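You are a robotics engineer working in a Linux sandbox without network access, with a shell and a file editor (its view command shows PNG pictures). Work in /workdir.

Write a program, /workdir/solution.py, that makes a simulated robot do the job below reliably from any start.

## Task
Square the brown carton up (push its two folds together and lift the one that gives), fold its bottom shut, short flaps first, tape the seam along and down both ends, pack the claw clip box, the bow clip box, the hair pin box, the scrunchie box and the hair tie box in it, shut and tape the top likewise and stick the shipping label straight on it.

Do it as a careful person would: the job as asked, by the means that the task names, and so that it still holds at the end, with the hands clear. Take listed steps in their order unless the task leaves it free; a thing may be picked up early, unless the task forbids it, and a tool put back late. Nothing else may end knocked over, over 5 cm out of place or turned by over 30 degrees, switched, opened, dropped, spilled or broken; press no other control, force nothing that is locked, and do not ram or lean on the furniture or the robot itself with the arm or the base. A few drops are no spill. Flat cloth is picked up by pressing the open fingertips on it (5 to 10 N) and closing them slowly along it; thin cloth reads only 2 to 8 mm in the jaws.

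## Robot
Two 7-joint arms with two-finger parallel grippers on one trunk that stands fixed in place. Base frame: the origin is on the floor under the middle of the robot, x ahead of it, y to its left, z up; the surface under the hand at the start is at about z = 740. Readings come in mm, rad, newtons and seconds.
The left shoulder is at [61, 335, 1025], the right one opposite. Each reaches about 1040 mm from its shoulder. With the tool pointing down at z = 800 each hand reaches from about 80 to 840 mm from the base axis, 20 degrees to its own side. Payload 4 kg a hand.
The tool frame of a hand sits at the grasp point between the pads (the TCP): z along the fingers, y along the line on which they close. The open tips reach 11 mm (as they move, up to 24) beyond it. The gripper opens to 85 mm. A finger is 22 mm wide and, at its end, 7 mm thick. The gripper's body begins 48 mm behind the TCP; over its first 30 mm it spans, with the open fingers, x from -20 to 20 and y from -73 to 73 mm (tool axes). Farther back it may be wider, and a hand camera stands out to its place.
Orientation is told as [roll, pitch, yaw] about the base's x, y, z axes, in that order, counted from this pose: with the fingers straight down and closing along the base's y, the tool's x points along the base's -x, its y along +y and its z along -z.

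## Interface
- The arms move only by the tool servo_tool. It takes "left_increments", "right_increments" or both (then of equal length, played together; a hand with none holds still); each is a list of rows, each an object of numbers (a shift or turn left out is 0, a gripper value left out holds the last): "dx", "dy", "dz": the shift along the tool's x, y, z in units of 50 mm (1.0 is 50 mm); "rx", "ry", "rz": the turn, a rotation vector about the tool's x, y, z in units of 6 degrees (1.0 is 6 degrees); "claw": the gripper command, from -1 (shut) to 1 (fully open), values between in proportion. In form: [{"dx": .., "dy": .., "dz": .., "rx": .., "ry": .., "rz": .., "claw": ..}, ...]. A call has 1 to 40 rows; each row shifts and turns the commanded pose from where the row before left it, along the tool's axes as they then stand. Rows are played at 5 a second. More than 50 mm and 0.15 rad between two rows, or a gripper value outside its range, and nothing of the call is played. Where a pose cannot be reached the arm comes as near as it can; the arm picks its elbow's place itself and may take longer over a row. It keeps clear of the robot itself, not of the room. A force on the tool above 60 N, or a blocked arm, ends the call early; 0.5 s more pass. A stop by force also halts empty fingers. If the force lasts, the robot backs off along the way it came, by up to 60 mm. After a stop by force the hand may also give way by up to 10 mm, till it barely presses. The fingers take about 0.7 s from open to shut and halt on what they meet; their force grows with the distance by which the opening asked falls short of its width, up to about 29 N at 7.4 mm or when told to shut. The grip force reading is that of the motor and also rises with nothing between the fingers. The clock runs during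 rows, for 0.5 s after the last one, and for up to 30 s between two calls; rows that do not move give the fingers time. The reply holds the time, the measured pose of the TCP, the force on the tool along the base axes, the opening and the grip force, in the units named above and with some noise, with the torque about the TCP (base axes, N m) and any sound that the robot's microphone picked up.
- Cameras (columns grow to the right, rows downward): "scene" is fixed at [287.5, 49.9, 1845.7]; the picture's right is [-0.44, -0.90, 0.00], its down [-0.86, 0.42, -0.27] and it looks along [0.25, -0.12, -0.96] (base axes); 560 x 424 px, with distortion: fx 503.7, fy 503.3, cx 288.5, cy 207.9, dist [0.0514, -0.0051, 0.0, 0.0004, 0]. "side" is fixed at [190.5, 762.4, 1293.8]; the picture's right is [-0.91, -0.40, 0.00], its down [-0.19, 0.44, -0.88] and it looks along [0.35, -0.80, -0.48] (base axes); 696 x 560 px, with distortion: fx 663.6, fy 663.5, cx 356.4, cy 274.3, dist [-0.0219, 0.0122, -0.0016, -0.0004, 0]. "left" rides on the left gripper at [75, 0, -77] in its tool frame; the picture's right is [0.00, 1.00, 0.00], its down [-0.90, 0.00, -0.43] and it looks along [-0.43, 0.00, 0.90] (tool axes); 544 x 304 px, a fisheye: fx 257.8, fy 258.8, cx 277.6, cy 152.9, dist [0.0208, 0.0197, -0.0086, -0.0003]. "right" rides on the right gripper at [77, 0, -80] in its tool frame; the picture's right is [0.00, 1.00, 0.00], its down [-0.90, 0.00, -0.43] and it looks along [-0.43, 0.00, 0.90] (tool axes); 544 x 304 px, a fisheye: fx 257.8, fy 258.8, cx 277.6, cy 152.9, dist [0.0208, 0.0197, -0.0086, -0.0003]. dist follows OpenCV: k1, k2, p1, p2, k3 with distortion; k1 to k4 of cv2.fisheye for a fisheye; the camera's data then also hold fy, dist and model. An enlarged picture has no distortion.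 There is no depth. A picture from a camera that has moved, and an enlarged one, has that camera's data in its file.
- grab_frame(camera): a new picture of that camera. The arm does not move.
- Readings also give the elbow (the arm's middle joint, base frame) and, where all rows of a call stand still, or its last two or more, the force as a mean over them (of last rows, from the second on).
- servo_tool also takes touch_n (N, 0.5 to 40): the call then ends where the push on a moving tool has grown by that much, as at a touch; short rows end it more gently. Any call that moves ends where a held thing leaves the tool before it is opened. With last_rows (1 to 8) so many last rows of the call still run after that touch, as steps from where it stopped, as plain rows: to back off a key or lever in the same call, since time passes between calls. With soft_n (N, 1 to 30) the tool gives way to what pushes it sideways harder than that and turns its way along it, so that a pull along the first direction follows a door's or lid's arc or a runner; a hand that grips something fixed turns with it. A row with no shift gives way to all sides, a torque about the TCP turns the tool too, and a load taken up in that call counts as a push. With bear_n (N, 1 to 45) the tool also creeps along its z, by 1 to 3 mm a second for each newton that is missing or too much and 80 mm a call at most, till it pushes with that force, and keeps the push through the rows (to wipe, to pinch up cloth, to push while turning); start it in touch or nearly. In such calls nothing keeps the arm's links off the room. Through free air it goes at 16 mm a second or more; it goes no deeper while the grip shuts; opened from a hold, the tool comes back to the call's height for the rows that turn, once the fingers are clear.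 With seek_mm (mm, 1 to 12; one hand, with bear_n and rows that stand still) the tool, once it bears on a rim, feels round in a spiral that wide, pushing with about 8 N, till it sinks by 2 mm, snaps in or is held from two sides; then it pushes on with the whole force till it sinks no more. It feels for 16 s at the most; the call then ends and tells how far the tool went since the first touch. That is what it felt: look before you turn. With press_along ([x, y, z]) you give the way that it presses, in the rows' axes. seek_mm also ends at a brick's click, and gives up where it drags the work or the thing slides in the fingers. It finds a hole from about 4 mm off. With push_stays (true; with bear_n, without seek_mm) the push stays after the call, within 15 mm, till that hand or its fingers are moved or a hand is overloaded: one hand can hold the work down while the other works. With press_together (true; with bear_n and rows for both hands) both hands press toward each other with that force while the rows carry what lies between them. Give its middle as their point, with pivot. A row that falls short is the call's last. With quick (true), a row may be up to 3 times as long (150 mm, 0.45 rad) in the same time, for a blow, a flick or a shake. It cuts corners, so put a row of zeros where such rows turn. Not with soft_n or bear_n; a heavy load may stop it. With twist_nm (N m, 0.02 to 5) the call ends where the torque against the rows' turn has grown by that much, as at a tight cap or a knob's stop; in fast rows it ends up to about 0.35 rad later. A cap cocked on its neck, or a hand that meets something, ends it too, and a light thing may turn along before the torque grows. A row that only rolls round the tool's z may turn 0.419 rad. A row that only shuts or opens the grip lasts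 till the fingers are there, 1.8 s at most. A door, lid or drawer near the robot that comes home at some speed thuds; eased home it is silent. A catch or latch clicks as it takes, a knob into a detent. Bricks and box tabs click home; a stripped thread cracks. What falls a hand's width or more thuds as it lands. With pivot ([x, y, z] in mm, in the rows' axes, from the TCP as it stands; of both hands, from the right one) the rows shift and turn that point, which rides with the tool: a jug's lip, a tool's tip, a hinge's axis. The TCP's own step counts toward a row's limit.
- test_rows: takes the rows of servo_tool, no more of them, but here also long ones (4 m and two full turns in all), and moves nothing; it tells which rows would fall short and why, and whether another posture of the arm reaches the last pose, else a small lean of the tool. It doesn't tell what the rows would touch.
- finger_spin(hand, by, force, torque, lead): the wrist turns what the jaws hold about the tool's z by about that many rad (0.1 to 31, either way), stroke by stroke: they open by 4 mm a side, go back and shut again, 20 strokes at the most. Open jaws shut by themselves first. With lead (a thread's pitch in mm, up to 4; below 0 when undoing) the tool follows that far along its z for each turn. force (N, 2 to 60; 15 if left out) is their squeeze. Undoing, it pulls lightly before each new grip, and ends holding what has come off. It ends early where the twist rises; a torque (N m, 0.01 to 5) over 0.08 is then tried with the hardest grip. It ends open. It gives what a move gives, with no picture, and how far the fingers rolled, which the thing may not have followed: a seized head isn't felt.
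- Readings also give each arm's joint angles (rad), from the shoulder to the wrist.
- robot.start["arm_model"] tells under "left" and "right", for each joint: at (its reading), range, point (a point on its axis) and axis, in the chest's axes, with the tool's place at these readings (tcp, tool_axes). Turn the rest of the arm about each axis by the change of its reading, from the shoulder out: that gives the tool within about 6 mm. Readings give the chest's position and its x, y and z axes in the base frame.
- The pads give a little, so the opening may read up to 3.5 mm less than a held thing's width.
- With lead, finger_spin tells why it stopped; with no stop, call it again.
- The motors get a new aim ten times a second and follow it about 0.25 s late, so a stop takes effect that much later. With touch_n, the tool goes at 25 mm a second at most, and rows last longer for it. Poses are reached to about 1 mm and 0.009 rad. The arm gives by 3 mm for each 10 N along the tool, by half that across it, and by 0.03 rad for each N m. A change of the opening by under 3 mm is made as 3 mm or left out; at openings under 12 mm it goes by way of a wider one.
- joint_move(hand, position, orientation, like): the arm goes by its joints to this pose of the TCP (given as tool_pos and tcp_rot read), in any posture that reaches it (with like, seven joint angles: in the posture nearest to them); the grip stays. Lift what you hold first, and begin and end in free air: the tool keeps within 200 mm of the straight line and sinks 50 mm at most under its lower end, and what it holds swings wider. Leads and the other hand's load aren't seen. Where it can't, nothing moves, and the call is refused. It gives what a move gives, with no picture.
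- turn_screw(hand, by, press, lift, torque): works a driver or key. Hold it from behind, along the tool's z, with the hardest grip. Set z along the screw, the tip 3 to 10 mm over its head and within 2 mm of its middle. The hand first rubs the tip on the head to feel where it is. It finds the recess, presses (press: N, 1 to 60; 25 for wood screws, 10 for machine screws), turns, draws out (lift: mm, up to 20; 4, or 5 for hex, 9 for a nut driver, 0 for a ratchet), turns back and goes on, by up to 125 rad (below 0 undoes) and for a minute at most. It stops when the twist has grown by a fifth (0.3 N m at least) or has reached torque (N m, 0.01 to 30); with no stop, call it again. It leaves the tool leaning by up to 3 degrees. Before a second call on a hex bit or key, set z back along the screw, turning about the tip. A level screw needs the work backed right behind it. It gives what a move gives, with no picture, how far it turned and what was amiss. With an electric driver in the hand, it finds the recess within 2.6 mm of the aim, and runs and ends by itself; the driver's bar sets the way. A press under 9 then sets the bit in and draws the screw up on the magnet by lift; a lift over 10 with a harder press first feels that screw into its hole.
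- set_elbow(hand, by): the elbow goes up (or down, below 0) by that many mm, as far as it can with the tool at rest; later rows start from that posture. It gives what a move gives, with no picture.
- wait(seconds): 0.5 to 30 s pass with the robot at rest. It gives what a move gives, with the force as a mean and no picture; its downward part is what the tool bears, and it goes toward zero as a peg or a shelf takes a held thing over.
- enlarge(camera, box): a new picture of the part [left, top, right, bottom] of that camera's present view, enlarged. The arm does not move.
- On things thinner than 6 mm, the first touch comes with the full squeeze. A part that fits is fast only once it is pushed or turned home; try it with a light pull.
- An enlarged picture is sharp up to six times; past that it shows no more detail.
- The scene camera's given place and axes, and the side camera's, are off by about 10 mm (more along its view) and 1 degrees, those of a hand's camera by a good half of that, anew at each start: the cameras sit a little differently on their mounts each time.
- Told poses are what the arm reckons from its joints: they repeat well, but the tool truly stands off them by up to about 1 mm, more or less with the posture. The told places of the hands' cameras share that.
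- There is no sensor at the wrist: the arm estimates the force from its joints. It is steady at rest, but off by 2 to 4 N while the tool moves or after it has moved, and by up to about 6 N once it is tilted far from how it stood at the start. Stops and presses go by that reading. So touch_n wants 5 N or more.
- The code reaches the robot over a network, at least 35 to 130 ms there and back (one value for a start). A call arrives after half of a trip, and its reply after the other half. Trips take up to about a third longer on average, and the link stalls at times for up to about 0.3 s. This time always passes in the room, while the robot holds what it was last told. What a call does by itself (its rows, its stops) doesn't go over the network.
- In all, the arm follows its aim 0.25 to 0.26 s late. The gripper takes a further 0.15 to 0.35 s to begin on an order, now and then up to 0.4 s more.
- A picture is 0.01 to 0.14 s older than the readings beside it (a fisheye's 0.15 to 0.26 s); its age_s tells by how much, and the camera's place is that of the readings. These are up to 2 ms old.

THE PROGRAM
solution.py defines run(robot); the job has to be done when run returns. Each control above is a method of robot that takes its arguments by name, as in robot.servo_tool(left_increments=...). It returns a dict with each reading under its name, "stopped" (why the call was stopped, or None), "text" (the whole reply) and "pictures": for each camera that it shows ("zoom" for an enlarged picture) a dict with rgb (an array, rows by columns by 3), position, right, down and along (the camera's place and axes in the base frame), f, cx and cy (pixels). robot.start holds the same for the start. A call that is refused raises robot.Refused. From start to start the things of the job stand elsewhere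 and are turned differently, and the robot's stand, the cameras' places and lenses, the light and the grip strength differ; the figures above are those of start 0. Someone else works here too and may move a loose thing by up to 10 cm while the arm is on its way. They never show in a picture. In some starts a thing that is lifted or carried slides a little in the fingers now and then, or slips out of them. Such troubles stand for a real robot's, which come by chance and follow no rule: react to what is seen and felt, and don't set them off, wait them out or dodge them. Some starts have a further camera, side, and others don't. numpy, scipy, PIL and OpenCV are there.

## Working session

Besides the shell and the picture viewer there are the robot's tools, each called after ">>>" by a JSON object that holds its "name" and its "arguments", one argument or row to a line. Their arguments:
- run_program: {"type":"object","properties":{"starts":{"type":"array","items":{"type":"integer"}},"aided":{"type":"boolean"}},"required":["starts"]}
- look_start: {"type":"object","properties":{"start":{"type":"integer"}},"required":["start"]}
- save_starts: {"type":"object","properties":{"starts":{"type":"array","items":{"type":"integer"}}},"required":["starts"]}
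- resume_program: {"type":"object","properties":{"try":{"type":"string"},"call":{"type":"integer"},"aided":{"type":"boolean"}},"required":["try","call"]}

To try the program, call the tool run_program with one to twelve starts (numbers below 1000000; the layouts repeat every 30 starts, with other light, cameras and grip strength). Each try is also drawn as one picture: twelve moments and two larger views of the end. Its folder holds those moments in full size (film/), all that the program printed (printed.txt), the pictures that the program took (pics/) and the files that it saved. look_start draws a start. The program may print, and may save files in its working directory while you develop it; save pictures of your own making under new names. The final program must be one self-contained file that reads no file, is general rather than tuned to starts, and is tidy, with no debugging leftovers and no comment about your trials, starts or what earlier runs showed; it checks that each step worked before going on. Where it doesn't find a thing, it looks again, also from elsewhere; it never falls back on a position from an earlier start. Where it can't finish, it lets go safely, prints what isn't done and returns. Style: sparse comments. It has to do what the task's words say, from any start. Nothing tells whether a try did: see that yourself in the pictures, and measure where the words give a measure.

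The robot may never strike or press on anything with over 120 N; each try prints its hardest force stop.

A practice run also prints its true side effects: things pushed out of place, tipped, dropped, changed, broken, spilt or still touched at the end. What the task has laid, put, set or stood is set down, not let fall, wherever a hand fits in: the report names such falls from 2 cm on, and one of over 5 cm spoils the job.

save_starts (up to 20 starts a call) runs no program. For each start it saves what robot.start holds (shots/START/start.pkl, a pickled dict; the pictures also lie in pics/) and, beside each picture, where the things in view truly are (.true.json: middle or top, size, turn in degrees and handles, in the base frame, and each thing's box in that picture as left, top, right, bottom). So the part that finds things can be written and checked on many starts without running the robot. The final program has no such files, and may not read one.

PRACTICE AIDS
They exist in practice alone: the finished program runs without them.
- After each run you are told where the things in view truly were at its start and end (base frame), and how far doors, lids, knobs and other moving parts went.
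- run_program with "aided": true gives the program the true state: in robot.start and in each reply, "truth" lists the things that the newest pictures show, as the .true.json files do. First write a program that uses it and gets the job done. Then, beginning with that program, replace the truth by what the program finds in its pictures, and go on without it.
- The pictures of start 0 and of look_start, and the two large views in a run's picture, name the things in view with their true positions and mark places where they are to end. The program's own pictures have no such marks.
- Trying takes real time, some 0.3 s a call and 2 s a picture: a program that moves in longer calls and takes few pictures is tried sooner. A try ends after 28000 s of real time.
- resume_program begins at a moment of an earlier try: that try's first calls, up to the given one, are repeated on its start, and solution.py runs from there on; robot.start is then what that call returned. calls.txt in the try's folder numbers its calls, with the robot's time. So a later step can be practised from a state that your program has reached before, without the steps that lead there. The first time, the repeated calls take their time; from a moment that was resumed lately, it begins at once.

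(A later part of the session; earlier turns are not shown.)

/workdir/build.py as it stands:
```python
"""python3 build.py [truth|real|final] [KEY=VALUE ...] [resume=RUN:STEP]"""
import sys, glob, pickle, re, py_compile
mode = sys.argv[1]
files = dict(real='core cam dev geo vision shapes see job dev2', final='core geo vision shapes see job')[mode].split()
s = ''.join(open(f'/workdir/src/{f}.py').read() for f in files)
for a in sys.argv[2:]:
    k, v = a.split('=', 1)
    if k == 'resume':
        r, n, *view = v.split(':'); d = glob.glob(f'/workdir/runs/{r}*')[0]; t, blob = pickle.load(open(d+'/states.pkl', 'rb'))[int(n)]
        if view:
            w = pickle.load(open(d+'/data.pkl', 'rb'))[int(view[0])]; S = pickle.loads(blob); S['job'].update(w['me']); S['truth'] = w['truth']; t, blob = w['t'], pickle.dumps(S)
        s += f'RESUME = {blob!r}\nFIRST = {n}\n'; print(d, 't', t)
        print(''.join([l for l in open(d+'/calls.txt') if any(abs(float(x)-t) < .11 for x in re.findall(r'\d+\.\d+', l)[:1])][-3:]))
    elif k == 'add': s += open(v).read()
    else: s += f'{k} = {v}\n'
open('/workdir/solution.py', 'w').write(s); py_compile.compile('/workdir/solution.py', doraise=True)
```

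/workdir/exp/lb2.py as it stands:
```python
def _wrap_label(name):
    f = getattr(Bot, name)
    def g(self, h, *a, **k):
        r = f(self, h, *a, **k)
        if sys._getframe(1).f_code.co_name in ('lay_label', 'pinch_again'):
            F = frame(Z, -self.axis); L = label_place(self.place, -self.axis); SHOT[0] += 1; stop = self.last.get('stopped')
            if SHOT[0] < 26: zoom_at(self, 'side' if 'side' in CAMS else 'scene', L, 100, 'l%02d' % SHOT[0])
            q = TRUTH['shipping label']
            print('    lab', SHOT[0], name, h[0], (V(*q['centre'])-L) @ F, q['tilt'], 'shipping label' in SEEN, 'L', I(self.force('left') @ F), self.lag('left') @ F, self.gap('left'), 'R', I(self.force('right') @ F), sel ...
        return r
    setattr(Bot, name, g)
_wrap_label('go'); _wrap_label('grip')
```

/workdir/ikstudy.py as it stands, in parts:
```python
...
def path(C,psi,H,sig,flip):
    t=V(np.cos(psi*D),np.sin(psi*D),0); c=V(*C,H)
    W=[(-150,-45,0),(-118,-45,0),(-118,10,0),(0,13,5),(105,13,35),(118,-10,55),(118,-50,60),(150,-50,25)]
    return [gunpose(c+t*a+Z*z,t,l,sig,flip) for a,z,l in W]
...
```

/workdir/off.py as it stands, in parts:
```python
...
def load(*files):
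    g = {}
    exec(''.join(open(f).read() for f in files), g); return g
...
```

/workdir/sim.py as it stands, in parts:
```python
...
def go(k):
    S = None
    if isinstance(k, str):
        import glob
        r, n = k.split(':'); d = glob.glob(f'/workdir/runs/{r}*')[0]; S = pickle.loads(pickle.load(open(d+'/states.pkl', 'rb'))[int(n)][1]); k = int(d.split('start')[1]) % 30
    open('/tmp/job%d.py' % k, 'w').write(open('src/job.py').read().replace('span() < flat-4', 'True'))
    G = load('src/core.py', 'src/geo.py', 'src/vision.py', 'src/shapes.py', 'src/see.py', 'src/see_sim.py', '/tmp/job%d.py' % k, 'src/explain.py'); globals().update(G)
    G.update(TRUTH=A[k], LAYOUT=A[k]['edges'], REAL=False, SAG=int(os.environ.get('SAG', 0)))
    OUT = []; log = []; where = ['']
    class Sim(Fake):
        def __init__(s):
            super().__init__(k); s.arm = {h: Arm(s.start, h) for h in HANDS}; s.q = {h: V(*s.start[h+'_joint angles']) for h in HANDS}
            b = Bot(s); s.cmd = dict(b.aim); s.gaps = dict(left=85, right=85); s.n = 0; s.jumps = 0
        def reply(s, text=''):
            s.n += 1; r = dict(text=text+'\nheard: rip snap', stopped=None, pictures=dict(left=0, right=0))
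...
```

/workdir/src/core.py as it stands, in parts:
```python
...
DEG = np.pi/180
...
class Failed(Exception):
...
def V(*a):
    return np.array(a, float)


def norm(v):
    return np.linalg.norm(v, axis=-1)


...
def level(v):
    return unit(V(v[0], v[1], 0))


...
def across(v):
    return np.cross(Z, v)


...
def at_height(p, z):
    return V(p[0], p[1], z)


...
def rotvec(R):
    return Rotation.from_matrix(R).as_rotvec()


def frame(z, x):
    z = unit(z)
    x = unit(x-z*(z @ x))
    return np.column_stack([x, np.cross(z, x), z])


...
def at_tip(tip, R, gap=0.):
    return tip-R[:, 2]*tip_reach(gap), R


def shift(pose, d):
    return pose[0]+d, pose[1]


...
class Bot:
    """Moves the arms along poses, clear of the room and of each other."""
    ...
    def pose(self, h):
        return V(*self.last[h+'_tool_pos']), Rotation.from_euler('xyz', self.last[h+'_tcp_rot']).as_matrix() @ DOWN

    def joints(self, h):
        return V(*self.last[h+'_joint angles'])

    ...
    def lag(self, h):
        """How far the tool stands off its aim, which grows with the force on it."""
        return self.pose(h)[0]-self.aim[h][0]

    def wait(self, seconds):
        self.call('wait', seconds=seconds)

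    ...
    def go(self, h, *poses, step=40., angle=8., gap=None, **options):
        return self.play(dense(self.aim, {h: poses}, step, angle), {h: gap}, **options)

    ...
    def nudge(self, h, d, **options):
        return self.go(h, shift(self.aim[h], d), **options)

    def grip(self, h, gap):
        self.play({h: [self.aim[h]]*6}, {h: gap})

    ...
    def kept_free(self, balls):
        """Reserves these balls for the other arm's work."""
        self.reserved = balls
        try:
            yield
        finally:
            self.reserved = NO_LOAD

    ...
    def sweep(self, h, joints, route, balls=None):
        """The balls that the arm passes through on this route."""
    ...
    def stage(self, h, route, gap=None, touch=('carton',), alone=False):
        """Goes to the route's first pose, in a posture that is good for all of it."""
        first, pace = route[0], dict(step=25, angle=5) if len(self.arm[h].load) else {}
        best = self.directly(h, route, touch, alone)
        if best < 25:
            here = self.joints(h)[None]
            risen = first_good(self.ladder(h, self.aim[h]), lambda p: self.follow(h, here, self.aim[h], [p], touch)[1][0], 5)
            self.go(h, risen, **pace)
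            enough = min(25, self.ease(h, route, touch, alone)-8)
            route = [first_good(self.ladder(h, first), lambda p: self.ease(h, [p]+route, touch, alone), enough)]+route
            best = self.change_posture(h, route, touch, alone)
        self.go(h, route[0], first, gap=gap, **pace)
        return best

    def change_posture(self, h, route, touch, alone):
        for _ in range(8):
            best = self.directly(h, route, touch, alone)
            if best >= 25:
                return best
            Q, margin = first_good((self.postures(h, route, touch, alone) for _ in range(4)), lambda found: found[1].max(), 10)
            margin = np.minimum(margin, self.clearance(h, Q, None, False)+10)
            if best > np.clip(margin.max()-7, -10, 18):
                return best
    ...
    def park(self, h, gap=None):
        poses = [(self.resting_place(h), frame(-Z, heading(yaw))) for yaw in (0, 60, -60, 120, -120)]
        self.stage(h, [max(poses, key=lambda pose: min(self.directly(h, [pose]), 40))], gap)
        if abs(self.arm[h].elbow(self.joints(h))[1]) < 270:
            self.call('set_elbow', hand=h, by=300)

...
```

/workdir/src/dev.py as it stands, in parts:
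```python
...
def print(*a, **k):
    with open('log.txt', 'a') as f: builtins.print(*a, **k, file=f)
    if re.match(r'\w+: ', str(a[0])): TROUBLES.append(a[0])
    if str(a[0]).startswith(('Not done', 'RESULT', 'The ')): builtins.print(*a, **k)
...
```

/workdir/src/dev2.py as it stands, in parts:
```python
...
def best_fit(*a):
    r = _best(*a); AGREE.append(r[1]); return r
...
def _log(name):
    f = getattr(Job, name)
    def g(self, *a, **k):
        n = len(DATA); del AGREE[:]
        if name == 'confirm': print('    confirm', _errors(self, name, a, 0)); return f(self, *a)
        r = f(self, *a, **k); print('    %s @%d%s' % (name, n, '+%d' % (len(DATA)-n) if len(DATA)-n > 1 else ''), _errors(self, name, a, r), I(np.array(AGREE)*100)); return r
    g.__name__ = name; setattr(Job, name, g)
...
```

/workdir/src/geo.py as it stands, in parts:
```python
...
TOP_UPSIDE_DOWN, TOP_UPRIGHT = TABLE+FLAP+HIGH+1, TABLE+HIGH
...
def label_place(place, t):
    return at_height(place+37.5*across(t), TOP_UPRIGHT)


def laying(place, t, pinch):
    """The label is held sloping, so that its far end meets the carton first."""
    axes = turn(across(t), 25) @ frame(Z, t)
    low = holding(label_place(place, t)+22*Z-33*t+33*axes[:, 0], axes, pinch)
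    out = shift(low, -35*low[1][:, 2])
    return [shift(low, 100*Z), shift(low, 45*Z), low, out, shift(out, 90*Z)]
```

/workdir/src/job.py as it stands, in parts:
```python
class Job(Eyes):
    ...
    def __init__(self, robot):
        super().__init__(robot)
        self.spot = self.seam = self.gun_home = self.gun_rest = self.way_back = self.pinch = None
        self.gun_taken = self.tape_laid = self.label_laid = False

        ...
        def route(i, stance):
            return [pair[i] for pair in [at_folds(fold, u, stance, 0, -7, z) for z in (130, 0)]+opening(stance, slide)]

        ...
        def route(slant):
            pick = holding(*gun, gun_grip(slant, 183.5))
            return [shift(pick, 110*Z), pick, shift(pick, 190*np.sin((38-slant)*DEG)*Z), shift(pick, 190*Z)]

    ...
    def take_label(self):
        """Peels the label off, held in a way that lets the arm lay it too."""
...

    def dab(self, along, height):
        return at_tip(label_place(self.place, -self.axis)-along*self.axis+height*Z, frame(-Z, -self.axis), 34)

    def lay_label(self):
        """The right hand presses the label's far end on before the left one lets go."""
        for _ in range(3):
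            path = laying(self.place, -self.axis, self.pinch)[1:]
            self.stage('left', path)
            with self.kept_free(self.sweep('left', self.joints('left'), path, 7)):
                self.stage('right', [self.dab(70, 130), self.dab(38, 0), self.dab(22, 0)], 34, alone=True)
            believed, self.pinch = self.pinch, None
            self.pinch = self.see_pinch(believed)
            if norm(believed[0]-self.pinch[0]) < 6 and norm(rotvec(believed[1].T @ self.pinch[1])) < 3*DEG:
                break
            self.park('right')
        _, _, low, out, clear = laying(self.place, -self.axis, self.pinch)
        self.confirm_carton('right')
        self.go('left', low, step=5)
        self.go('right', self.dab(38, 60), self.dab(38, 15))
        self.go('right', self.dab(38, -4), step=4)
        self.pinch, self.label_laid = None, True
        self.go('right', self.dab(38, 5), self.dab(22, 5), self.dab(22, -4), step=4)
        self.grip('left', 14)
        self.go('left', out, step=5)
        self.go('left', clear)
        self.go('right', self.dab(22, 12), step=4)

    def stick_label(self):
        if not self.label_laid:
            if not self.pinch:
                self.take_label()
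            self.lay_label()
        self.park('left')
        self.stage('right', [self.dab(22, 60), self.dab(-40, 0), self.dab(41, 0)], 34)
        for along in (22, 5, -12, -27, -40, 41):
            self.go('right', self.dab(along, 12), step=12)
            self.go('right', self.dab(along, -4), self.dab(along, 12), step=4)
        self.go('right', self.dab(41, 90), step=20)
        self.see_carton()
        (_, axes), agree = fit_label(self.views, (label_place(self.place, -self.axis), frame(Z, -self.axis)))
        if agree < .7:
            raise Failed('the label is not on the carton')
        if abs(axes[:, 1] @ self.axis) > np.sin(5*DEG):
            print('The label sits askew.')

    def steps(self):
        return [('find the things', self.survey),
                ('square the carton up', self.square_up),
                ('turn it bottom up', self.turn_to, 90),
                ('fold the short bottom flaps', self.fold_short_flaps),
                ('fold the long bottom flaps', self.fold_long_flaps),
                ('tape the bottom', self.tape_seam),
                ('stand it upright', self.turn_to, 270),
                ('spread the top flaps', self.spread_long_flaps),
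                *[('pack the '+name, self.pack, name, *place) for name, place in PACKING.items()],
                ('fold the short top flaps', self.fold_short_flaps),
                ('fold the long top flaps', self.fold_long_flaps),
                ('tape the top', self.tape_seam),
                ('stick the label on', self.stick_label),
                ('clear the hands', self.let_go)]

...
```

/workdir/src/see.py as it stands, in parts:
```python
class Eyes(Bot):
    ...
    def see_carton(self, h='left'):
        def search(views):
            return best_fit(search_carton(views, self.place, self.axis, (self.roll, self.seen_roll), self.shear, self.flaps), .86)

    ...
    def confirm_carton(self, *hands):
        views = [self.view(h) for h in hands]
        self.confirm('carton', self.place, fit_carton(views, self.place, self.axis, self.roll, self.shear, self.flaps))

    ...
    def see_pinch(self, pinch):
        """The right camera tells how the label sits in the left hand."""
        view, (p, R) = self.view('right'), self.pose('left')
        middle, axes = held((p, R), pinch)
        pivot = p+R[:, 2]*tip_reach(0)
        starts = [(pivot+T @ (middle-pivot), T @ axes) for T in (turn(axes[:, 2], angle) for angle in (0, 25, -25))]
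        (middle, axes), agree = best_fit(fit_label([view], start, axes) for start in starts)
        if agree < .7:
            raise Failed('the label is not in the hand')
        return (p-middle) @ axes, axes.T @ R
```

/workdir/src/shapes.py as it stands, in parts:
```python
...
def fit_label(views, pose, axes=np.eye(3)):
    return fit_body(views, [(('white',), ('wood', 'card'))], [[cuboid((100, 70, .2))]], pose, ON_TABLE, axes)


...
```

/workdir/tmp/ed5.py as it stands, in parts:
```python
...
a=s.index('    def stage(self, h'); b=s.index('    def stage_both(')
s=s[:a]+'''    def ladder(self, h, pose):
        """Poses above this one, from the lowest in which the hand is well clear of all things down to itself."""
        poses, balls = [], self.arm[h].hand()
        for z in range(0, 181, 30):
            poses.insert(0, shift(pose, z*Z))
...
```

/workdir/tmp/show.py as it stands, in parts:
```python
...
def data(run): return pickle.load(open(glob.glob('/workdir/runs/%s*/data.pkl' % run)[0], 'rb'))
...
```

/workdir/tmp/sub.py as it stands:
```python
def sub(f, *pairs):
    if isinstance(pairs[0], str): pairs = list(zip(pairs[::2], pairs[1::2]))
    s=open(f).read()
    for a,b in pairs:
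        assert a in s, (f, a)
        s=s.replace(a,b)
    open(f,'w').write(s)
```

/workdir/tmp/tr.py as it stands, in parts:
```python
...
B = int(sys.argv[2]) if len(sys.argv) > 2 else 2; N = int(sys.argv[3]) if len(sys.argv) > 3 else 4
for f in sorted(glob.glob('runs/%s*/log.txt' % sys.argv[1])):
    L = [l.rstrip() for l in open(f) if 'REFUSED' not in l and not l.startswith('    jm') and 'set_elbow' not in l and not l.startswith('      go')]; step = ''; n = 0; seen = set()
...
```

View /workdir/tmp/m.png

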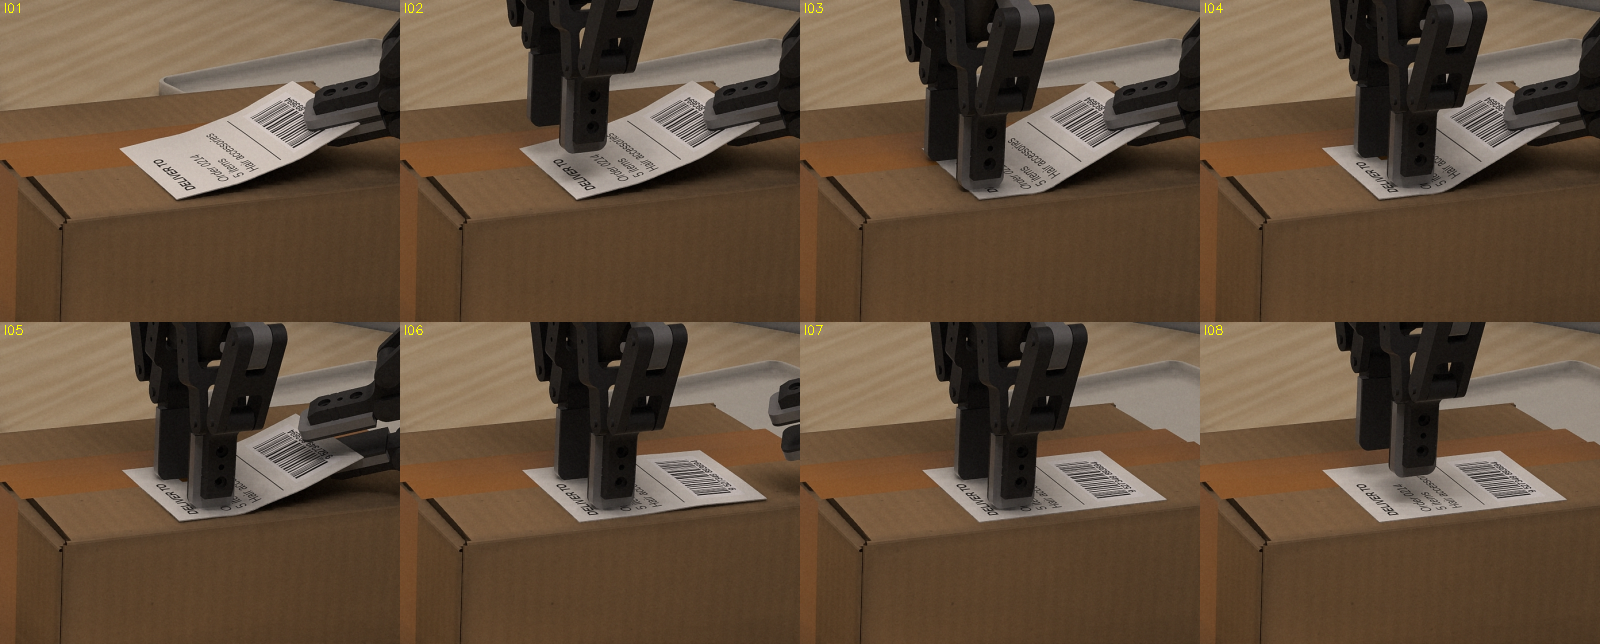

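```bash
cd /workdir && cat tmp/tr.py | head -20; cat > tmp/lag.py <<'EOF'
import sys, glob, pickle, numpy as np
sys.path.insert(0,'/workdir')
import importlib, types
src=''.join(open(f'/workdir/src/{f}.py').read() for f in 'core geo vision shapes see job'.split())
exec(src)
class U(pickle.Unpickler):
    def find_class(s,m,n):
        try: return super().find_class(m,n)
        except Exception: return globals()[n]
allv=[]
for d in sorted(sum([glob.glob('runs/%s*'%a) for a in sys.argv[1:]],[])):
    try: D=U(open(d+'/data.pkl','rb')).load(); S=U(open(d+'/states.pkl','rb')).load()
    except Exception as e: print(d,e); continue
    ts=sorted((v[0],k) for k,v in S.items()); out=[]; last=None
    for i,w in enumerate(D):
        h=w['hand']; a=w['me']['aim'][h]; lag=w['pose'][0]-a[0]; ang=norm(rotvec(a[1].T@w['pose'][1]))/DEG
        step=max(k for t,k in ts if t<=w['t']); allv.append((norm(lag),ang))
        if norm(lag)>2.5 or ang>1.5:
            if last!=(step,h): out.append('%d%s:%s%s%.0f'%(step,h[0],w['tag'][-6:],str(np.round(lag).astype(int).tolist()).replace(' ',''),ang))
            last=(step,h)
    print(d[5:], ' '.join(out))
allv=np.array(allv); print(np.histogram(allv[:,0],[0,.5,1,1.5,2,2.5,3,4,5,6,8,20])[0], np.histogram(allv[:,1],[0,.25,.5,.75,1,1.5,2,3,9])[0])
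EOF
python3 tmp/lag.py 097 091
```

```text
import sys, glob, re
B = int(sys.argv[2]) if len(sys.argv) > 2 else 2; N = int(sys.argv[3]) if len(sys.argv) > 3 else 4
for f in sorted(glob.glob('runs/%s*/log.txt' % sys.argv[1])):
    L = [l.rstrip() for l in open(f) if 'REFUSED' not in l and not l.startswith('    jm') and 'set_elbow' not in l and not l.startswith('      go')]; step = ''; n = 0; seen = set()
    for i, l in enumerate(L):
        if l.startswith('#'): step = l.split()[0]
        if re.match(r'\w+: ', l) or l.startswith('The '):
            key = re.sub(r'[\d.]+', '', l)+step
            if key in seen or n >= N: continue
            seen.add(key); n += 1; print('==', f.split('/')[1], step, 'x%d' % sum(re.sub(r'[\d.]+', '', k) == re.sub(r'[\d.]+', '', l) for k in L))
            for k in L[max(0, i-B):i]: print('     ', k.strip()[:150])
            print('  ', l.replace('approached as far as the arm can', '').replace('; the commanded pose is now the measured one', '')[:190])
runs/091_start212 [Errno 2] No such file or directory: 'runs/091_start212/data.pkl'
runs/091_start216 [Errno 2] No such file or directory: 'runs/091_start216/data.pkl'
runs/091_start218 [Errno 2] No such file or directory: 'runs/091_start218/data.pkl'
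runs/091_start219 [Errno 2] No such file or directory: 'runs/091_start219/data.pkl'
runs/091_start221 [Errno 2] No such file or directory: 'runs/091_start221/data.pkl'
runs/091_start226 [Errno 2] No such file or directory: 'runs/091_start226/data.pkl'
runs/091_start231 [Errno 2] No such file or directory: 'runs/091_start231/data.pkl'
runs/091_start235 [Errno 2] No such file or directory: 'runs/091_start235/data.pkl'
runs/091_start237 [Errno 2] No such file or directory: 'runs/091_start237/data.pkl'
runs/091_start239 [Errno 2] No such file or directory: 'runs/091_start239/data.pkl'
097_start330 5l:ee_gun[3,0,-1]0 6l:carton[3,-1,0]0 9r:ee_box[3,0,1]0 10r:ee_box[3,0,1]0 11r:carton[1,0,2]0 12r:carton[0,0,4]0 13r:carton[1,0,4]0 14r:carton[1,0,4]0 15r:carton[0,-1,4]0 16r:_taped[1,-1,6]0
097_start342 6l:carton[1,-1,-2]1 9r:carton[3,0,1]0 10r:carton[3,0,1]0 11r:carton[1,0,3]0 12r:carton[1,0,5]0 13r:carton[1,0,5]0 14r:carton[1,1,5]1 15r:carton[1,1,5]0 15l:ee_gun[2,-3,-2]1 16r:_taped[2,1,5]0 16l:_label[2,-3,-3]0 16r:_pinch[1,1,6]1
097_start343 5l:carton[2,-1,0]0 9r:ee_box[3,0,1]0 10r:carton[1,-2,0]0 11r:carton[1,-2,2]0 12r:carton[0,-1,4]0 15l:ee_gun[1,-2,-1]1 16l:_label[1,-3,-4]1
[ 46 114  74  29  17  18  22  14  11   1   0] [108 209  28   1   0   0   0   0]
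```

```bash
cd /workdir && ls runs/*/data.pkl | wc -l; ls runs/*/data.pkl | tail -30 | tr '\n' ' '; cat > tmp/lag2.py <<'EOF'
exec(open('/workdir/tmp/lag.py').read().split('allv=[]')[0])
for d in sorted(sum([glob.glob('runs/%s*'%a) for a in sys.argv[2:]],[])):
    try: D=U(open(d+'/data.pkl','rb')).load()
    except Exception as e: continue
    print(d[5:], ' '.join('%s%s'%(w['tag'][-4:],str(np.round(w['pose'][0]-w['me']['aim'][w['hand']][0],1).tolist()).replace(' ','')) for w in D if re.search(sys.argv[1],w['tag'])))
EOF
python3 tmp/lag2.py 'grip|gun' 097; python3 tmp/lag2.py 'box' 097; grep -h "      go" runs/097_start*/log.txt | cut -c1-70 | awk 'NR<40'
```

```text
54
runs/061_start72/data.pkl runs/061_start74/data.pkl runs/061_start77/data.pkl runs/062_start73/data.pkl runs/063_start74/data.pkl runs/064_start77/data.pkl runs/065_start73/data.pkl runs/066_start85/data.pkl runs/071_start60/data.pkl runs/071_start63/data.pkl runs/071_start67/data.pkl runs/071_start71/data.pkl runs/072_start60/data.pkl runs/072_start63/data.pkl runs/072_start67/data.pkl runs/073_start63/data.pkl runs/074_start60/data.pkl runs/079_start131/data.pkl runs/080_start131/data.pkl runs/081_start131/data.pkl runs/082_start131/data.pkl runs/083_start131/data.pkl runs/085_start131/data.pkl runs/087_start207/data.pkl runs/090_start186/data.pkl runs/092_start231/data.pkl runs/093_start237/data.pkl runs/097_start330/data.pkl runs/097_start342/data.pkl runs/097_start343/data.pkl 097_start330 _gun[0.7,0.2,-1.7] _gun[-0.0,0.7,-0.2] _gun[-0.4,0.8,0.6] _gun[0.1,-0.1,0.8] grip[0.7,0.7,0.1] grip[0.6,0.6,0.1] _gun[2.7,-0.1,-0.8] _gun[-0.1,1.0,0.3] _gun[-0.6,-0.1,0.1] grip[-1.1,0.7,0.7] grip[-1.2,0.9,0.4] _gun[-0.7,0.5,0.3]
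097_start342 _gun[0.1,-0.9,-0.8] _gun[0.1,-1.4,0.7] grip[-0.4,0.1,0.6] grip[-0.5,0.1,0.7] _gun[-0.2,-0.1,0.0] _gun[-0.6,-0.3,0.3] _gun[-0.3,-0.6,0.4] grip[-0.2,0.3,0.3] grip[-0.6,0.8,0.6] _gun[1.8,-2.5,-1.7]
097_start343 _gun[-0.3,-0.1,-0.3] _gun[0.7,0.1,0.2] grip[0.1,0.6,0.2] grip[-0.1,0.6,0.2] _gun[0.9,-0.5,0.3] _gun[-0.5,0.0,-0.7] _gun[0.4,0.1,-0.3] grip[-0.2,-0.1,-0.2] grip[-0.4,-0.1,-0.1] _gun[0.8,-2.4,-1.4]
097_start330 _box[1.6,0.4,0.8] _box[1.7,0.7,0.8] _box[2.5,-0.3,1.0] _box[2.6,-0.3,1.5] _box[3.3,-0.2,0.9] _box[3.3,0.3,1.2] _box[1.9,-0.1,3.2] _box[1.8,-0.2,2.9] _box[1.4,-0.3,5.1] _box[1.1,0.5,5.1]
097_start342 _box[0.6,1.1,-0.9] _box[0.1,1.1,-1.1] _box[1.4,0.6,-0.4] _box[1.8,1.4,-0.2] _box[2.4,-0.5,0.4] _box[2.0,0.1,0.7] _box[1.3,0.5,1.1] _box[0.8,1.4,1.3] _box[-0.3,0.2,4.2] _box[0.1,1.3,4.4]
097_start343 _box[1.7,0.1,-0.4] _box[1.0,0.9,-0.7] _box[3.2,-0.2,0.5] _box[3.0,-0.1,0.3] _box[3.5,-0.7,0.5] _box[2.9,-0.4,0.8] _box[2.4,-1.6,2.9] _box[2.2,-0.9,3.0] _box[0.4,0.1,0.7] _box[0.2,0.8,0.7]
```

```bash
cd /workdir && sed -n '/^#1 /,/^#2/p' runs/097_start343/log.txt | grep -v " jm " | cut -c1-170; awk '$2<330' runs/095_start343/calls.txt | tail -n +60 | awk '{printf "%s %s %s; ", $1,$2,substr($4,1,5)}'; sed -n 52,101p src/job.py
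```

```text
#1 square the carton up t=91
    set_elbow
    see_carton @12 roll 0 [430,-56] yaw -98 shear 2 flaps [-1,0,-4,1] err [1,2] 0.2 true 2 [0,0,0,0] [98]
    confirm carton [1,-2,0] 0.96
    set_elbow
    see_carton @15 roll 0 [407,-51] yaw -90 shear 2 flaps [-1,0,-2,1] err [0,2] 0.7 true 2 [0,0,0,0] [98]
    confirm carton [1,-1,0] 0.98
push_folds t=182 l[-2,1,2] r[1,0,-3] bw=148 lw=32 rw=32 | c[407,13,742] y-91 t0
    set_elbow
    see_carton @18 roll 0 [407,-50] yaw -91 shear 32 flaps [0,0,10,2] err [1,0] 0.5 true 32 [0,0,0,0] [95]
    set_elbow
    confirm carton [6,-11,0] 0.94
set_creases t=221 l[-2,1,10] r[-1,-2,-2] bw=160 lw=20 | c[417,14,742] y-93 t0
square_up t=221 l[-2,1,10] r[-1,-2,-2] bw=160 lw=20 | c[417,14,742] y-93 t0
square_up: the carton is not where it was
    see_carton @20 roll 0 [414,-56] yaw -93 shear 20 flaps [0,0,11,6] err [1,0] 0.4 true 20 [0,0,0,1] [97]
    confirm carton [10,-11,0] 0.92
set_creases t=259 l[-2,0,6] r[-1,-2,-3] bw=170 lw=10 | c[432,12,742] y-96 t0
square_up t=259 l[-2,0,6] r[-1,-2,-3] bw=170 lw=10 | c[432,12,742] y-96 t0
square_up: the carton is not where it was
    see_carton @22 roll 0 [424,-62] yaw -96 shear 11 flaps [0,-1,6,5] err [0,0] 0.4 true 10 [1,0,0,1] [98]
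    confirm carton [2,-1,0] 0.95
push_folds t=328 l[-1,1,1] r[1,-2,-3] bw=144 lw=36 rw=36 | c[428,-11,742] y-96 t0
    see_carton @25 roll 0 [424,-70] yaw -95 shear 36 flaps [1,-3,11,5] err [2,1] 0.8 true 36 [1,0,0,1] [96]
    confirm carton [-4,-7,0] 0.95
set_creases t=390 l[-2,2,1] r[-1,-1,-2] bw=90 lw=90 rw=90 | c[429,-11,742] y-96 t0
    see_carton @27 roll 0 [428,-11] yaw -95 shear 90 flaps [1,1,16,4] err [-1,0] 0.8 true 90 [1,0,0,1] [89]
square_up t=395 l[0,1,1] r[0,0,-1] bw=90 lw=90 rw=90 | c[429,-11,742] y-96 t0
#2 turn it bottom up t=395
60 107.6 joint; 61 108.7 servo; 62 110.8 set_e; 63 113.8 servo; 64 115.0 wait; 65 115.1 grab_; 66 118.5 servo; 67 119.4 servo; 68 121.8 joint; 69 123.4 joint; 70 124.9 servo; 71 126.0 wait; 72 126.2 grab_; 73 127.3 wait; 74 127.4 grab_; 75 129.4 servo; 76 133.6 servo; 77 135.6 servo; 78 137.8 servo; 79 139.9 set_e; 80 142.0 servo; 81 143.1 wait; 82 143.2 grab_; 83 145.3 servo; 84 149.0 servo; 85 149.9 servo; 86 153.6 joint; 87 155.6 joint; 88 156.7 servo; 89 157.8 wait; 90 157.9 grab_; 91 159.1 wait; 92 159.2 grab_; 93 160.9 servo; 94 162.5 servo; 95 167.2 servo; 96 168.9 wait; 97 171.1 servo; 98 172.7 servo; 99 174.7 servo; 100 177.0 servo; 101 178.6 servo; 102 180.6 servo; 103 182.5 servo; 104 184.8 set_e; 105 186.9 servo; 106 188.0 servo; 107 189.7 set_e; 108 192.7 servo; 109 193.8 wait; 110 193.9 grab_; 111 195.9 servo; 112 199.0 servo; 113 200.0 servo; 114 203.3 joint; 115 205.5 joint; 116 207.0 servo; 117 208.2 wait; 118 208.3 grab_; 119 209.4 wait; 120 209.6 grab_; 121 211.3 servo; 122 212.9 servo; 123 217.2 servo; 124 221.8 servo; 125 225.8 servo; 126 230.5 servo; 127 232.3 servo; 128 233.5 servo; 129 235.6 servo; 130 237.8 set_e; 131 238.7 servo; 132 241.5 joint; 133 243.9 joint; 134 247.2 joint; 135 248.2 servo; 136 249.4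 wait; 137 249.5 grab_; 138 251.0 servo; 139 252.4 set_e; 140 253.3 servo; 141 255.6 servo; 142 257.6 servo; 143 259.0 servo; 144 259.9 servo; 145 263.5 joint; 146 266.3 joint; 147 269.0 joint; 148 271.6 joint; 149 272.7 servo; 150 274.0 wait; 151 274.1 grab_; 152 276.0 servo; 153 282.1 servo; 154 302.7 wait; 155 306.1 servo; 156 307.4 servo; 157 308.9 servo; 158 311.0 servo; 159 312.1 servo; 160 312.9 servo; 161 313.7 servo; 162 315.1 servo; 163 316.5 servo; 164 318.4 servo; 165 319.5 wait; 166 319.6 grab_; 167 322.2 servo; 168 323.3 wait; 169 323.4 grab_; 170 326.6 servo; 171 329.8 joint;     def make_room(self):
        """Slides the flat carton until it lies across the robot's front and the hands fit at its folds and flaps."""
        fingers = V(*[(side*(FLAT/2+a), b, z) for side in (1, -1) for a, z in ((23, 5), (30, 30), (38, 55))
                      for b in (-z/2-9, 0, z/2+9)])
        balls = [balls_at(at_folds(-FLAT/2*X, X, (side, 0), 0, -7), Arm.HAND)[0] for side in (1, -1)]
        wrist = V((-73, -325, 440), (-33, -325, 440))
        steps = np.arange(-96, 97, 6)
        moves = V(*[(x, y, yaw) for x in steps for y in steps for yaw in range(-102, -77, 4)])

        def room(points, shifts, yaws):
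            return self.room.distance(placed(points, middle+shifts, yaws), ('table', 'carton')).min(1)

        def room_at_folds(shifts, yaws):
            hands = [self.room.distance(placed(B[:, :3], middle+shifts, yaws), ('table', 'carton'))-B[:, 3] for B in balls]
            better_hand = np.max([free.min(1) for free in hands], 0)
            return np.min([room(fingers, shifts, yaws), room(wrist, shifts, yaws)-45, better_hand], 0)

        for need in (3, 1, -1, -4, -7):
            middle, u = self.place, self.axis
            yaw = bearing(u)
            if abs(yaw+90) < 15 and room_at_folds(0*Z[None], V(yaw))[0] > need and middle[0] > self.room.edge+110:
                return middle-FLAT/2*u, u
            shifts, yaws = moves*(1, 1, 0), moves[:, 2]
            margin = np.minimum.reduce([room_at_folds(shifts, yaws)-8, room(FLAT_RIM, shifts, yaws)-3,
                                        room(FLAT_RIM, shifts/2, (yaws+yaw)/2)+5, middle[0]+shifts[:, 0]-self.room.edge-125])
            far_right = np.maximum(0, -120-middle[1]-shifts[:, 1])
            best = np.argmax(20*np.minimum(margin, 0)+np.minimum(margin, 20)-.2*norm(shifts)-np.abs(yaws+90)-far_right)
            self.slide_carton(middle+shifts[best], yaws[best])
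            self.see_carton()
        raise Failed('no room beside the folds')

    def slide_carton(self, place, yaw):
        """Its way curves round whatever its corners would sweep."""
        k, steps = np.linspace(0, 1, 13), range(-40, 41, 5)
        yaws, straight = yaw+(1-k)*wrap(bearing(self.axis)-yaw), np.linspace(self.place, place, 13)

        def cost(way):
            room = self.room.distance(placed(FLAT_RIM, way, yaws), ('table', 'carton')).min(1)
            return np.exp(-np.r_[room, way[:, 0]-self.room.edge-110]/6).sum()+.01*norm(way-straight).sum()

        places = min((straight+np.outer(np.sin(np.pi*k), (x, y, 0)) for x in steps for y in steps), key=cost)
        routes = [first_good([sliding(places, yaws, reach, side) for side in (1, -1)], lambda route: self.ease(h, route))
                  for h, reach in zip(HANDS, (-150, 130))]
        pairs = list(zip(*routes))
        self.stage_both(pairs, 0)
        self.confirm_carton(*HANDS)
        self.both(pairs[1])
        self.place, self.axis = place, heading(yaw)
        self.both(*pairs[2:-1], step=4)
        self.both(pairs[-1], step=25)
```

View /workdir/runs/095_start343/film.png

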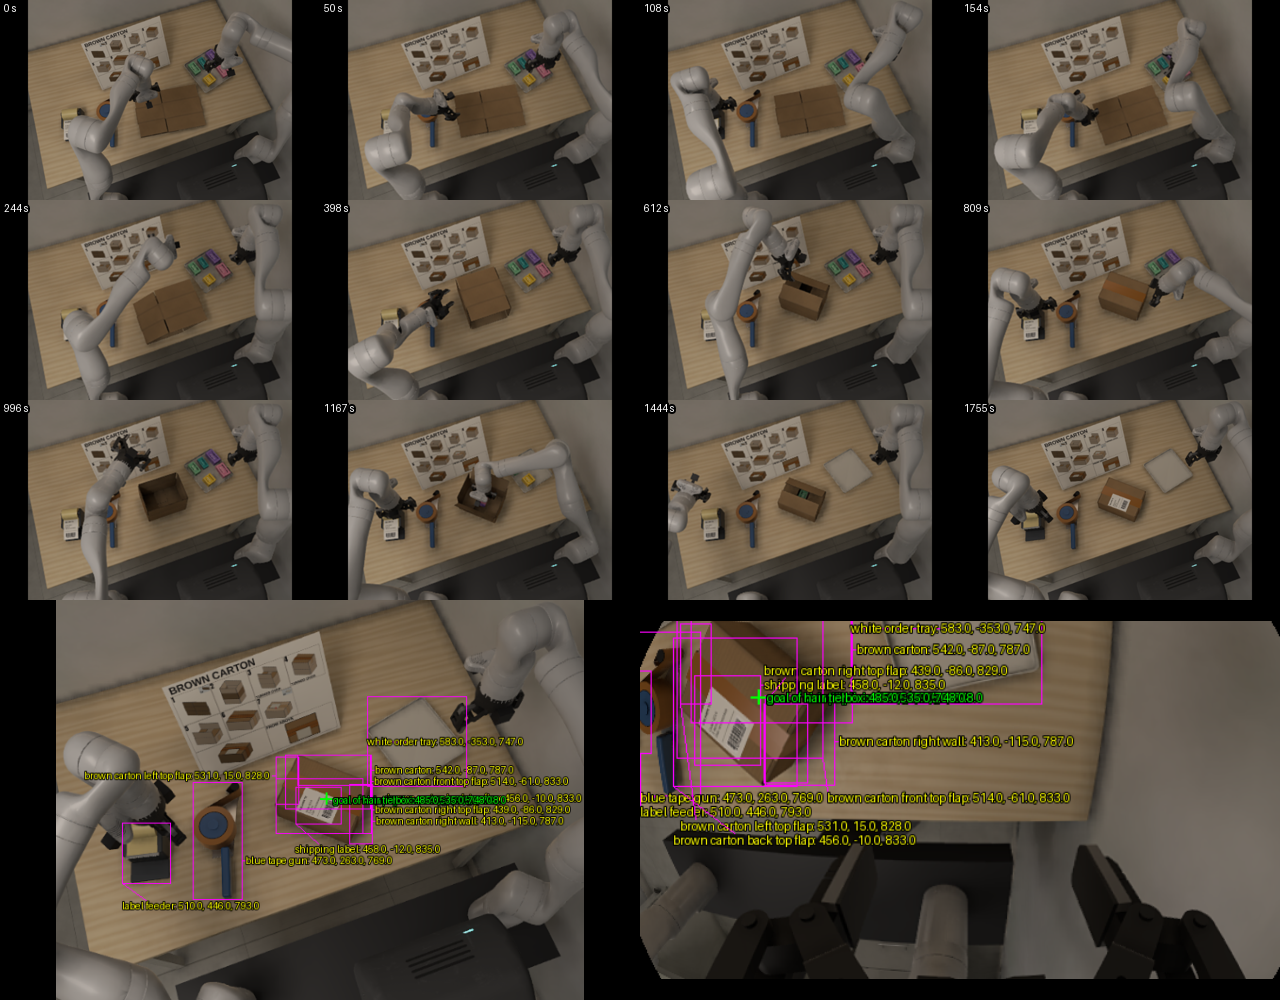

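```bash
cd /workdir && cp -r src /tmp/src_ctx16a && cat > tmp/e.py <<'EOF'
from sub import sub
sub('src/core.py', """        self.go(h, route[0], first, gap=gap, **pace)
        return best
""", """        self.go(h, route[0], first, gap=gap, **pace)
        self.true_up(h)
        return best

    def true_up(self, h):
        \"\"\"Each stop shifts the robot's aim a little off the one kept here; in free air the two can be matched again.\"\"\"
        if norm(self.lag(h)) > 1.8:
            self.wait(.5)
            wanted, self.aim[h] = self.aim[h], self.pose(h)
            self.go(h, wanted)
""")
sub('src/see.py', """        return (p-middle) @ axes, axes.T @ R
""", """        return (p-middle) @ axes, axes.T @ R

    def see_laid_label(self):
        self.see_carton('right')
        middle, axes = label_place(self.place, -self.axis), frame(Z, -self.axis)
        label, agree = best_fit((fit_label(self.views[:1], (middle+axes @ V(-d, d, 0), axes)) for d in (0, 25)), .85)
        return label if agree > .7 else None
""")
sub('src/geo.py', """    return [shift(low, 100*Z), shift(low, 45*Z), low, out, shift(out, 90*Z)]
""", """    return [shift(low, 100*Z), shift(low, 45*Z), low, out, shift(out, 90*Z)]


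def dabs(middle, t, *spots):
    \"\"\"The fingertips over a label, each spot told by how far along it and how far above the carton.\"\"\"
    return [at_tip(at_height(middle+along*t, TOP_UPRIGHT+height), frame(-Z, t), 34) for along, height in spots]
""")
s = open('src/job.py').read()
a, b = s.index('    def dab(self'), s.index('    def steps(self)')
s = s[:a]+'''    def lay_label(self):
        """The right hand presses the label's far end on before the left one lets go."""
        where = label_place(self.place, -self.axis), -self.axis
        for _ in range(3):
            path = laying(self.place, -self.axis, self.pinch)[1:]
            self.stage('left', path, 0)
            with self.kept_free(self.sweep('left', self.joints('left'), path, 7)):
                self.stage('right', dabs(*where, (70, 130), (38, 0), (22, 0)), 34, alone=True)
            believed, self.pinch = self.pinch, None
            self.pinch = self.see_pinch(believed)
            if norm(believed[0]-self.pinch[0]) < 6 and norm(rotvec(believed[1].T @ self.pinch[1])) < 3*DEG:
                break
            self.park('right')
        else:
            raise Failed('the label does not sit still in the hand')
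        _, _, low, out, clear = laying(self.place, -self.axis, self.pinch)
        self.confirm_carton('right')
        self.go('left', low, step=5)
        self.go('right', *dabs(*where, (38, 60), (38, 15)))
        self.go('right', *dabs(*where, (38, -5)), step=4)
        self.pinch, self.laid_with = None, self.pinch
        self.go('right', *dabs(*where, (38, 5), (22, 5), (22, -5)), step=4)
        self.grip('left', 14)
        self.go('left', out, step=5)
        self.go('left', clear)
        self.go('right', *dabs(*where, (22, 12)), step=4)
        self.park('left')
        self.nudge('right', 90*Z)

    def check_label(self):
        label = self.see_laid_label()
        if not label:
            # Its glue may have kept it on the finger.
            self.pinch, self.laid_with = self.laid_with, None
            raise Failed('the label is not on the carton')
        return label[0], level(label[1][:, 0])

    def stick_label(self):
        if not self.laid_with:
            if not self.pinch:
                self.take_label()
            self.lay_label()
        where = self.check_label()
        self.stage('right', dabs(*where, (22, 60), (-40, 0), (41, 0)), 34)
        for along in (22, 5, -12, -27, -40, 41):
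            self.go('right', *dabs(*where, (along, 12)), step=12)
            self.go('right', *dabs(*where, (along, -5)), step=4)
            self.go('right', *dabs(*where, (along, 12)), step=4)
        self.nudge('right', 80*Z, step=20)
        if abs(self.check_label()[1] @ across(self.axis)) > np.sin(5*DEG):
            print('The label sits askew.')

'''+s[b:]
open('src/job.py', 'w').write(s)
sub('src/job.py', """self.way_back = self.pinch = None
        self.gun_taken = self.tape_laid = self.label_laid = False""", """self.way_back = self.pinch = self.laid_with = None
        self.gun_taken = self.tape_laid = False""")
EOF
PYTHONPATH=tmp python3 tmp/e.py; grep -n "label_laid\|self.seam\b" src/{core,geo,see,job,dev2,see_sim}.py sim.py; cat > exp/lb3.py <<'EOF'
_log('see_laid_label')
_dabs = dabs; MISS = [2]
def dabs(m, t, *spots):
    if MISS[0] and min(s[1] for s in spots) < 0:
        MISS[0] -= 1; spots = [(a, max(h, 16)) for a, h in spots]
    return _dabs(m, t, *spots)
EOF
cat >> exp/lb2.py <<'EOF'
_tu = Bot.true_up
def _dev_tu(self, h):
    a = self.lag(h); _tu(self, h)
    if norm(a) > 1.8: print('    true_up', h[0], a, self.lag(h))
Bot.true_up = _dev_tu
_go3 = Bot.go
EOF
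python3 build.py real add=exp/lb2.py add=exp/lb3.py resume=097_start330:16
```

```text
src/job.py:8:        self.spot = self.seam = self.gun_home = self.gun_rest = self.way_back = self.pinch = self.laid_with = None
src/job.py:248:        self.spot, self.seam = self.work_place()
src/job.py:261:            if abs(wrap(bearing(-self.axis)-bearing(self.seam))) < 6 and norm(self.place-self.spot) < 22:
src/job.py:263:            self.turn_carton(self.spot, -self.seam, self.roll)
/workdir/runs/097_start330 t 1514.0
720 1514.0 s wait
721 1514.1 s grab_frame
```

```bash
cd /workdir && echo "Job.laid_with = None" >> exp/lb3.py && python3 build.py real add=exp/lb2.py add=exp/lb3.py resume=097_start330:16
```

```text
/workdir/runs/097_start330 t 1514.0
720 1514.0 s wait
721 1514.1 s grab_frame
```

>>> {"name": "resume_program", "arguments": {
  "try": "097_start330",
  "call": 721,
  "aided": true
}}

```text
start 330: the program ran to its end; ended at 1725 s after 139 calls; force stops 0; side effects: none; picture: runs/098_start330/film.png
truly, at the start (base frame, mm): brown carton middle [535.0, -15.0, 742.0], turned -103.0 degrees; claw clip box middle [573.0, -518.0, 761.0], turned 158.0 degrees; brown carton inside top [496.0, -6.0, 818.0], turned -103.0 degrees; bow clip box middle [484.0, -477.0, 757.0], turned 153.0 degrees; hair pin box middle [604.0, -458.0, 754.0], turned 154.0 degrees; scrunchie box middle [521.0, -379.0, 761.0], turned 160.0 degrees; hair tie box middle [628.0, -398.0, 758.0], turned 157.0 degrees; shipping label middle [596.0, 381.0, 815.0], turned -107.0 degrees; brown carton left bottom flap middle [464.0, 32.0, 748.0], turned to 0.0 degrees (shut 90.0, open 0.0); brown carton front bottom flap middle [453.0, 4.0, 742.0], turned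 to 0.0 degrees (shut 90.0, open 0.0); brown carton left wall middle [542.0, 14.0, 748.0], turned to 2.0 degrees (shut 90.0, open 0.0); brown carton left top flap middle [619.0, -4.0, 748.0], turned to 0.0 degrees (shut 90.0, open 0.0); blue tape gun middle [596.0, 210.0, 769.0], turned -3.0 degrees; brown carton front top flap middle [616.0, -34.0, 742.0], turned to 0.0 degrees (shut 90.0, open 0.0); white order tray middle [556.0, -438.0, 747.0], turned 156.0 degrees; brown carton back bottom flap middle [419.0, -142.0, 751.0], turned to 0.0 degrees (shut 90.0, open 0.0)
truly, at the end (base frame, mm): brown carton middle [561.0, -141.0, 787.0], turned -127.0 degrees; shipping label middle [466.0, -79.0, 836.0], turned -36.0 degrees; brown carton right top flap middle [457.0, -151.0, 829.0], turned to 90.2 degrees (shut 90.0, open 0.0); brown carton right wall middle [435.0, -182.0, 787.0], turned to 88.4 degrees (shut 90.0, open 0.0); white order tray middle [556.0, -439.0, 747.0], turned 156.0 degrees; label feeder middle [629.0, 371.0, 793.0], turned -107.0 degrees; brown carton front top flap middle [531.0, -118.0, 834.0], turned to 88.6 degrees (shut 90.0, open 0.0); blue tape gun middle [595.0, 209.0, 769.0], turned -2.0 degrees; brown carton back top flap middle [467.0, -75.0, 834.0], turned to 88.8 degrees (shut 90.0, open 0.0)
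truly, parts that move: brown carton left bottom flap turns from 90 (shut) to 0 (open) degrees: 0 at the start, 0 to 158.3 on the way, 89.7 at the end; brown carton front bottom flap turns from 90 (shut) to 0 (open) degrees: 0 at the start, 0 to 90.3 on the way, 90 at the end; brown carton left wall turns from 90 (shut) to 0 (open) degrees: 2 at the start, 2 to 90.9 on the way, 88.4 at the end; brown carton left top flap turns from 90 (shut) to 0 (open) degrees: 0 at the start, 0 to 153.2 on the way, 92.8 at the end; brown carton front top flap turns from 90 (shut) to 0 (open) degrees: 0 at the start, -51.6 to 88.7 on the way, 88.6 at the end; brown carton back bottom flap turns from 90 (shut) to 0 (open) degrees: 0 at the start, 0 to 90.3 on the way, 90 at the end; brown carton back wall turns from 90 (shut) to 0 (open) degrees: 178 at the start, 48.3 to 178 on the way, 91.6 at the end; brown carton right bottom flap turns from 90 (shut) to 0 (open) degrees: -0 at the start, -0 to 143.1 on the way, 89.7 at the end
RESULT 236 s real, 1 troubles: stick_label: the label is not on the carton
```

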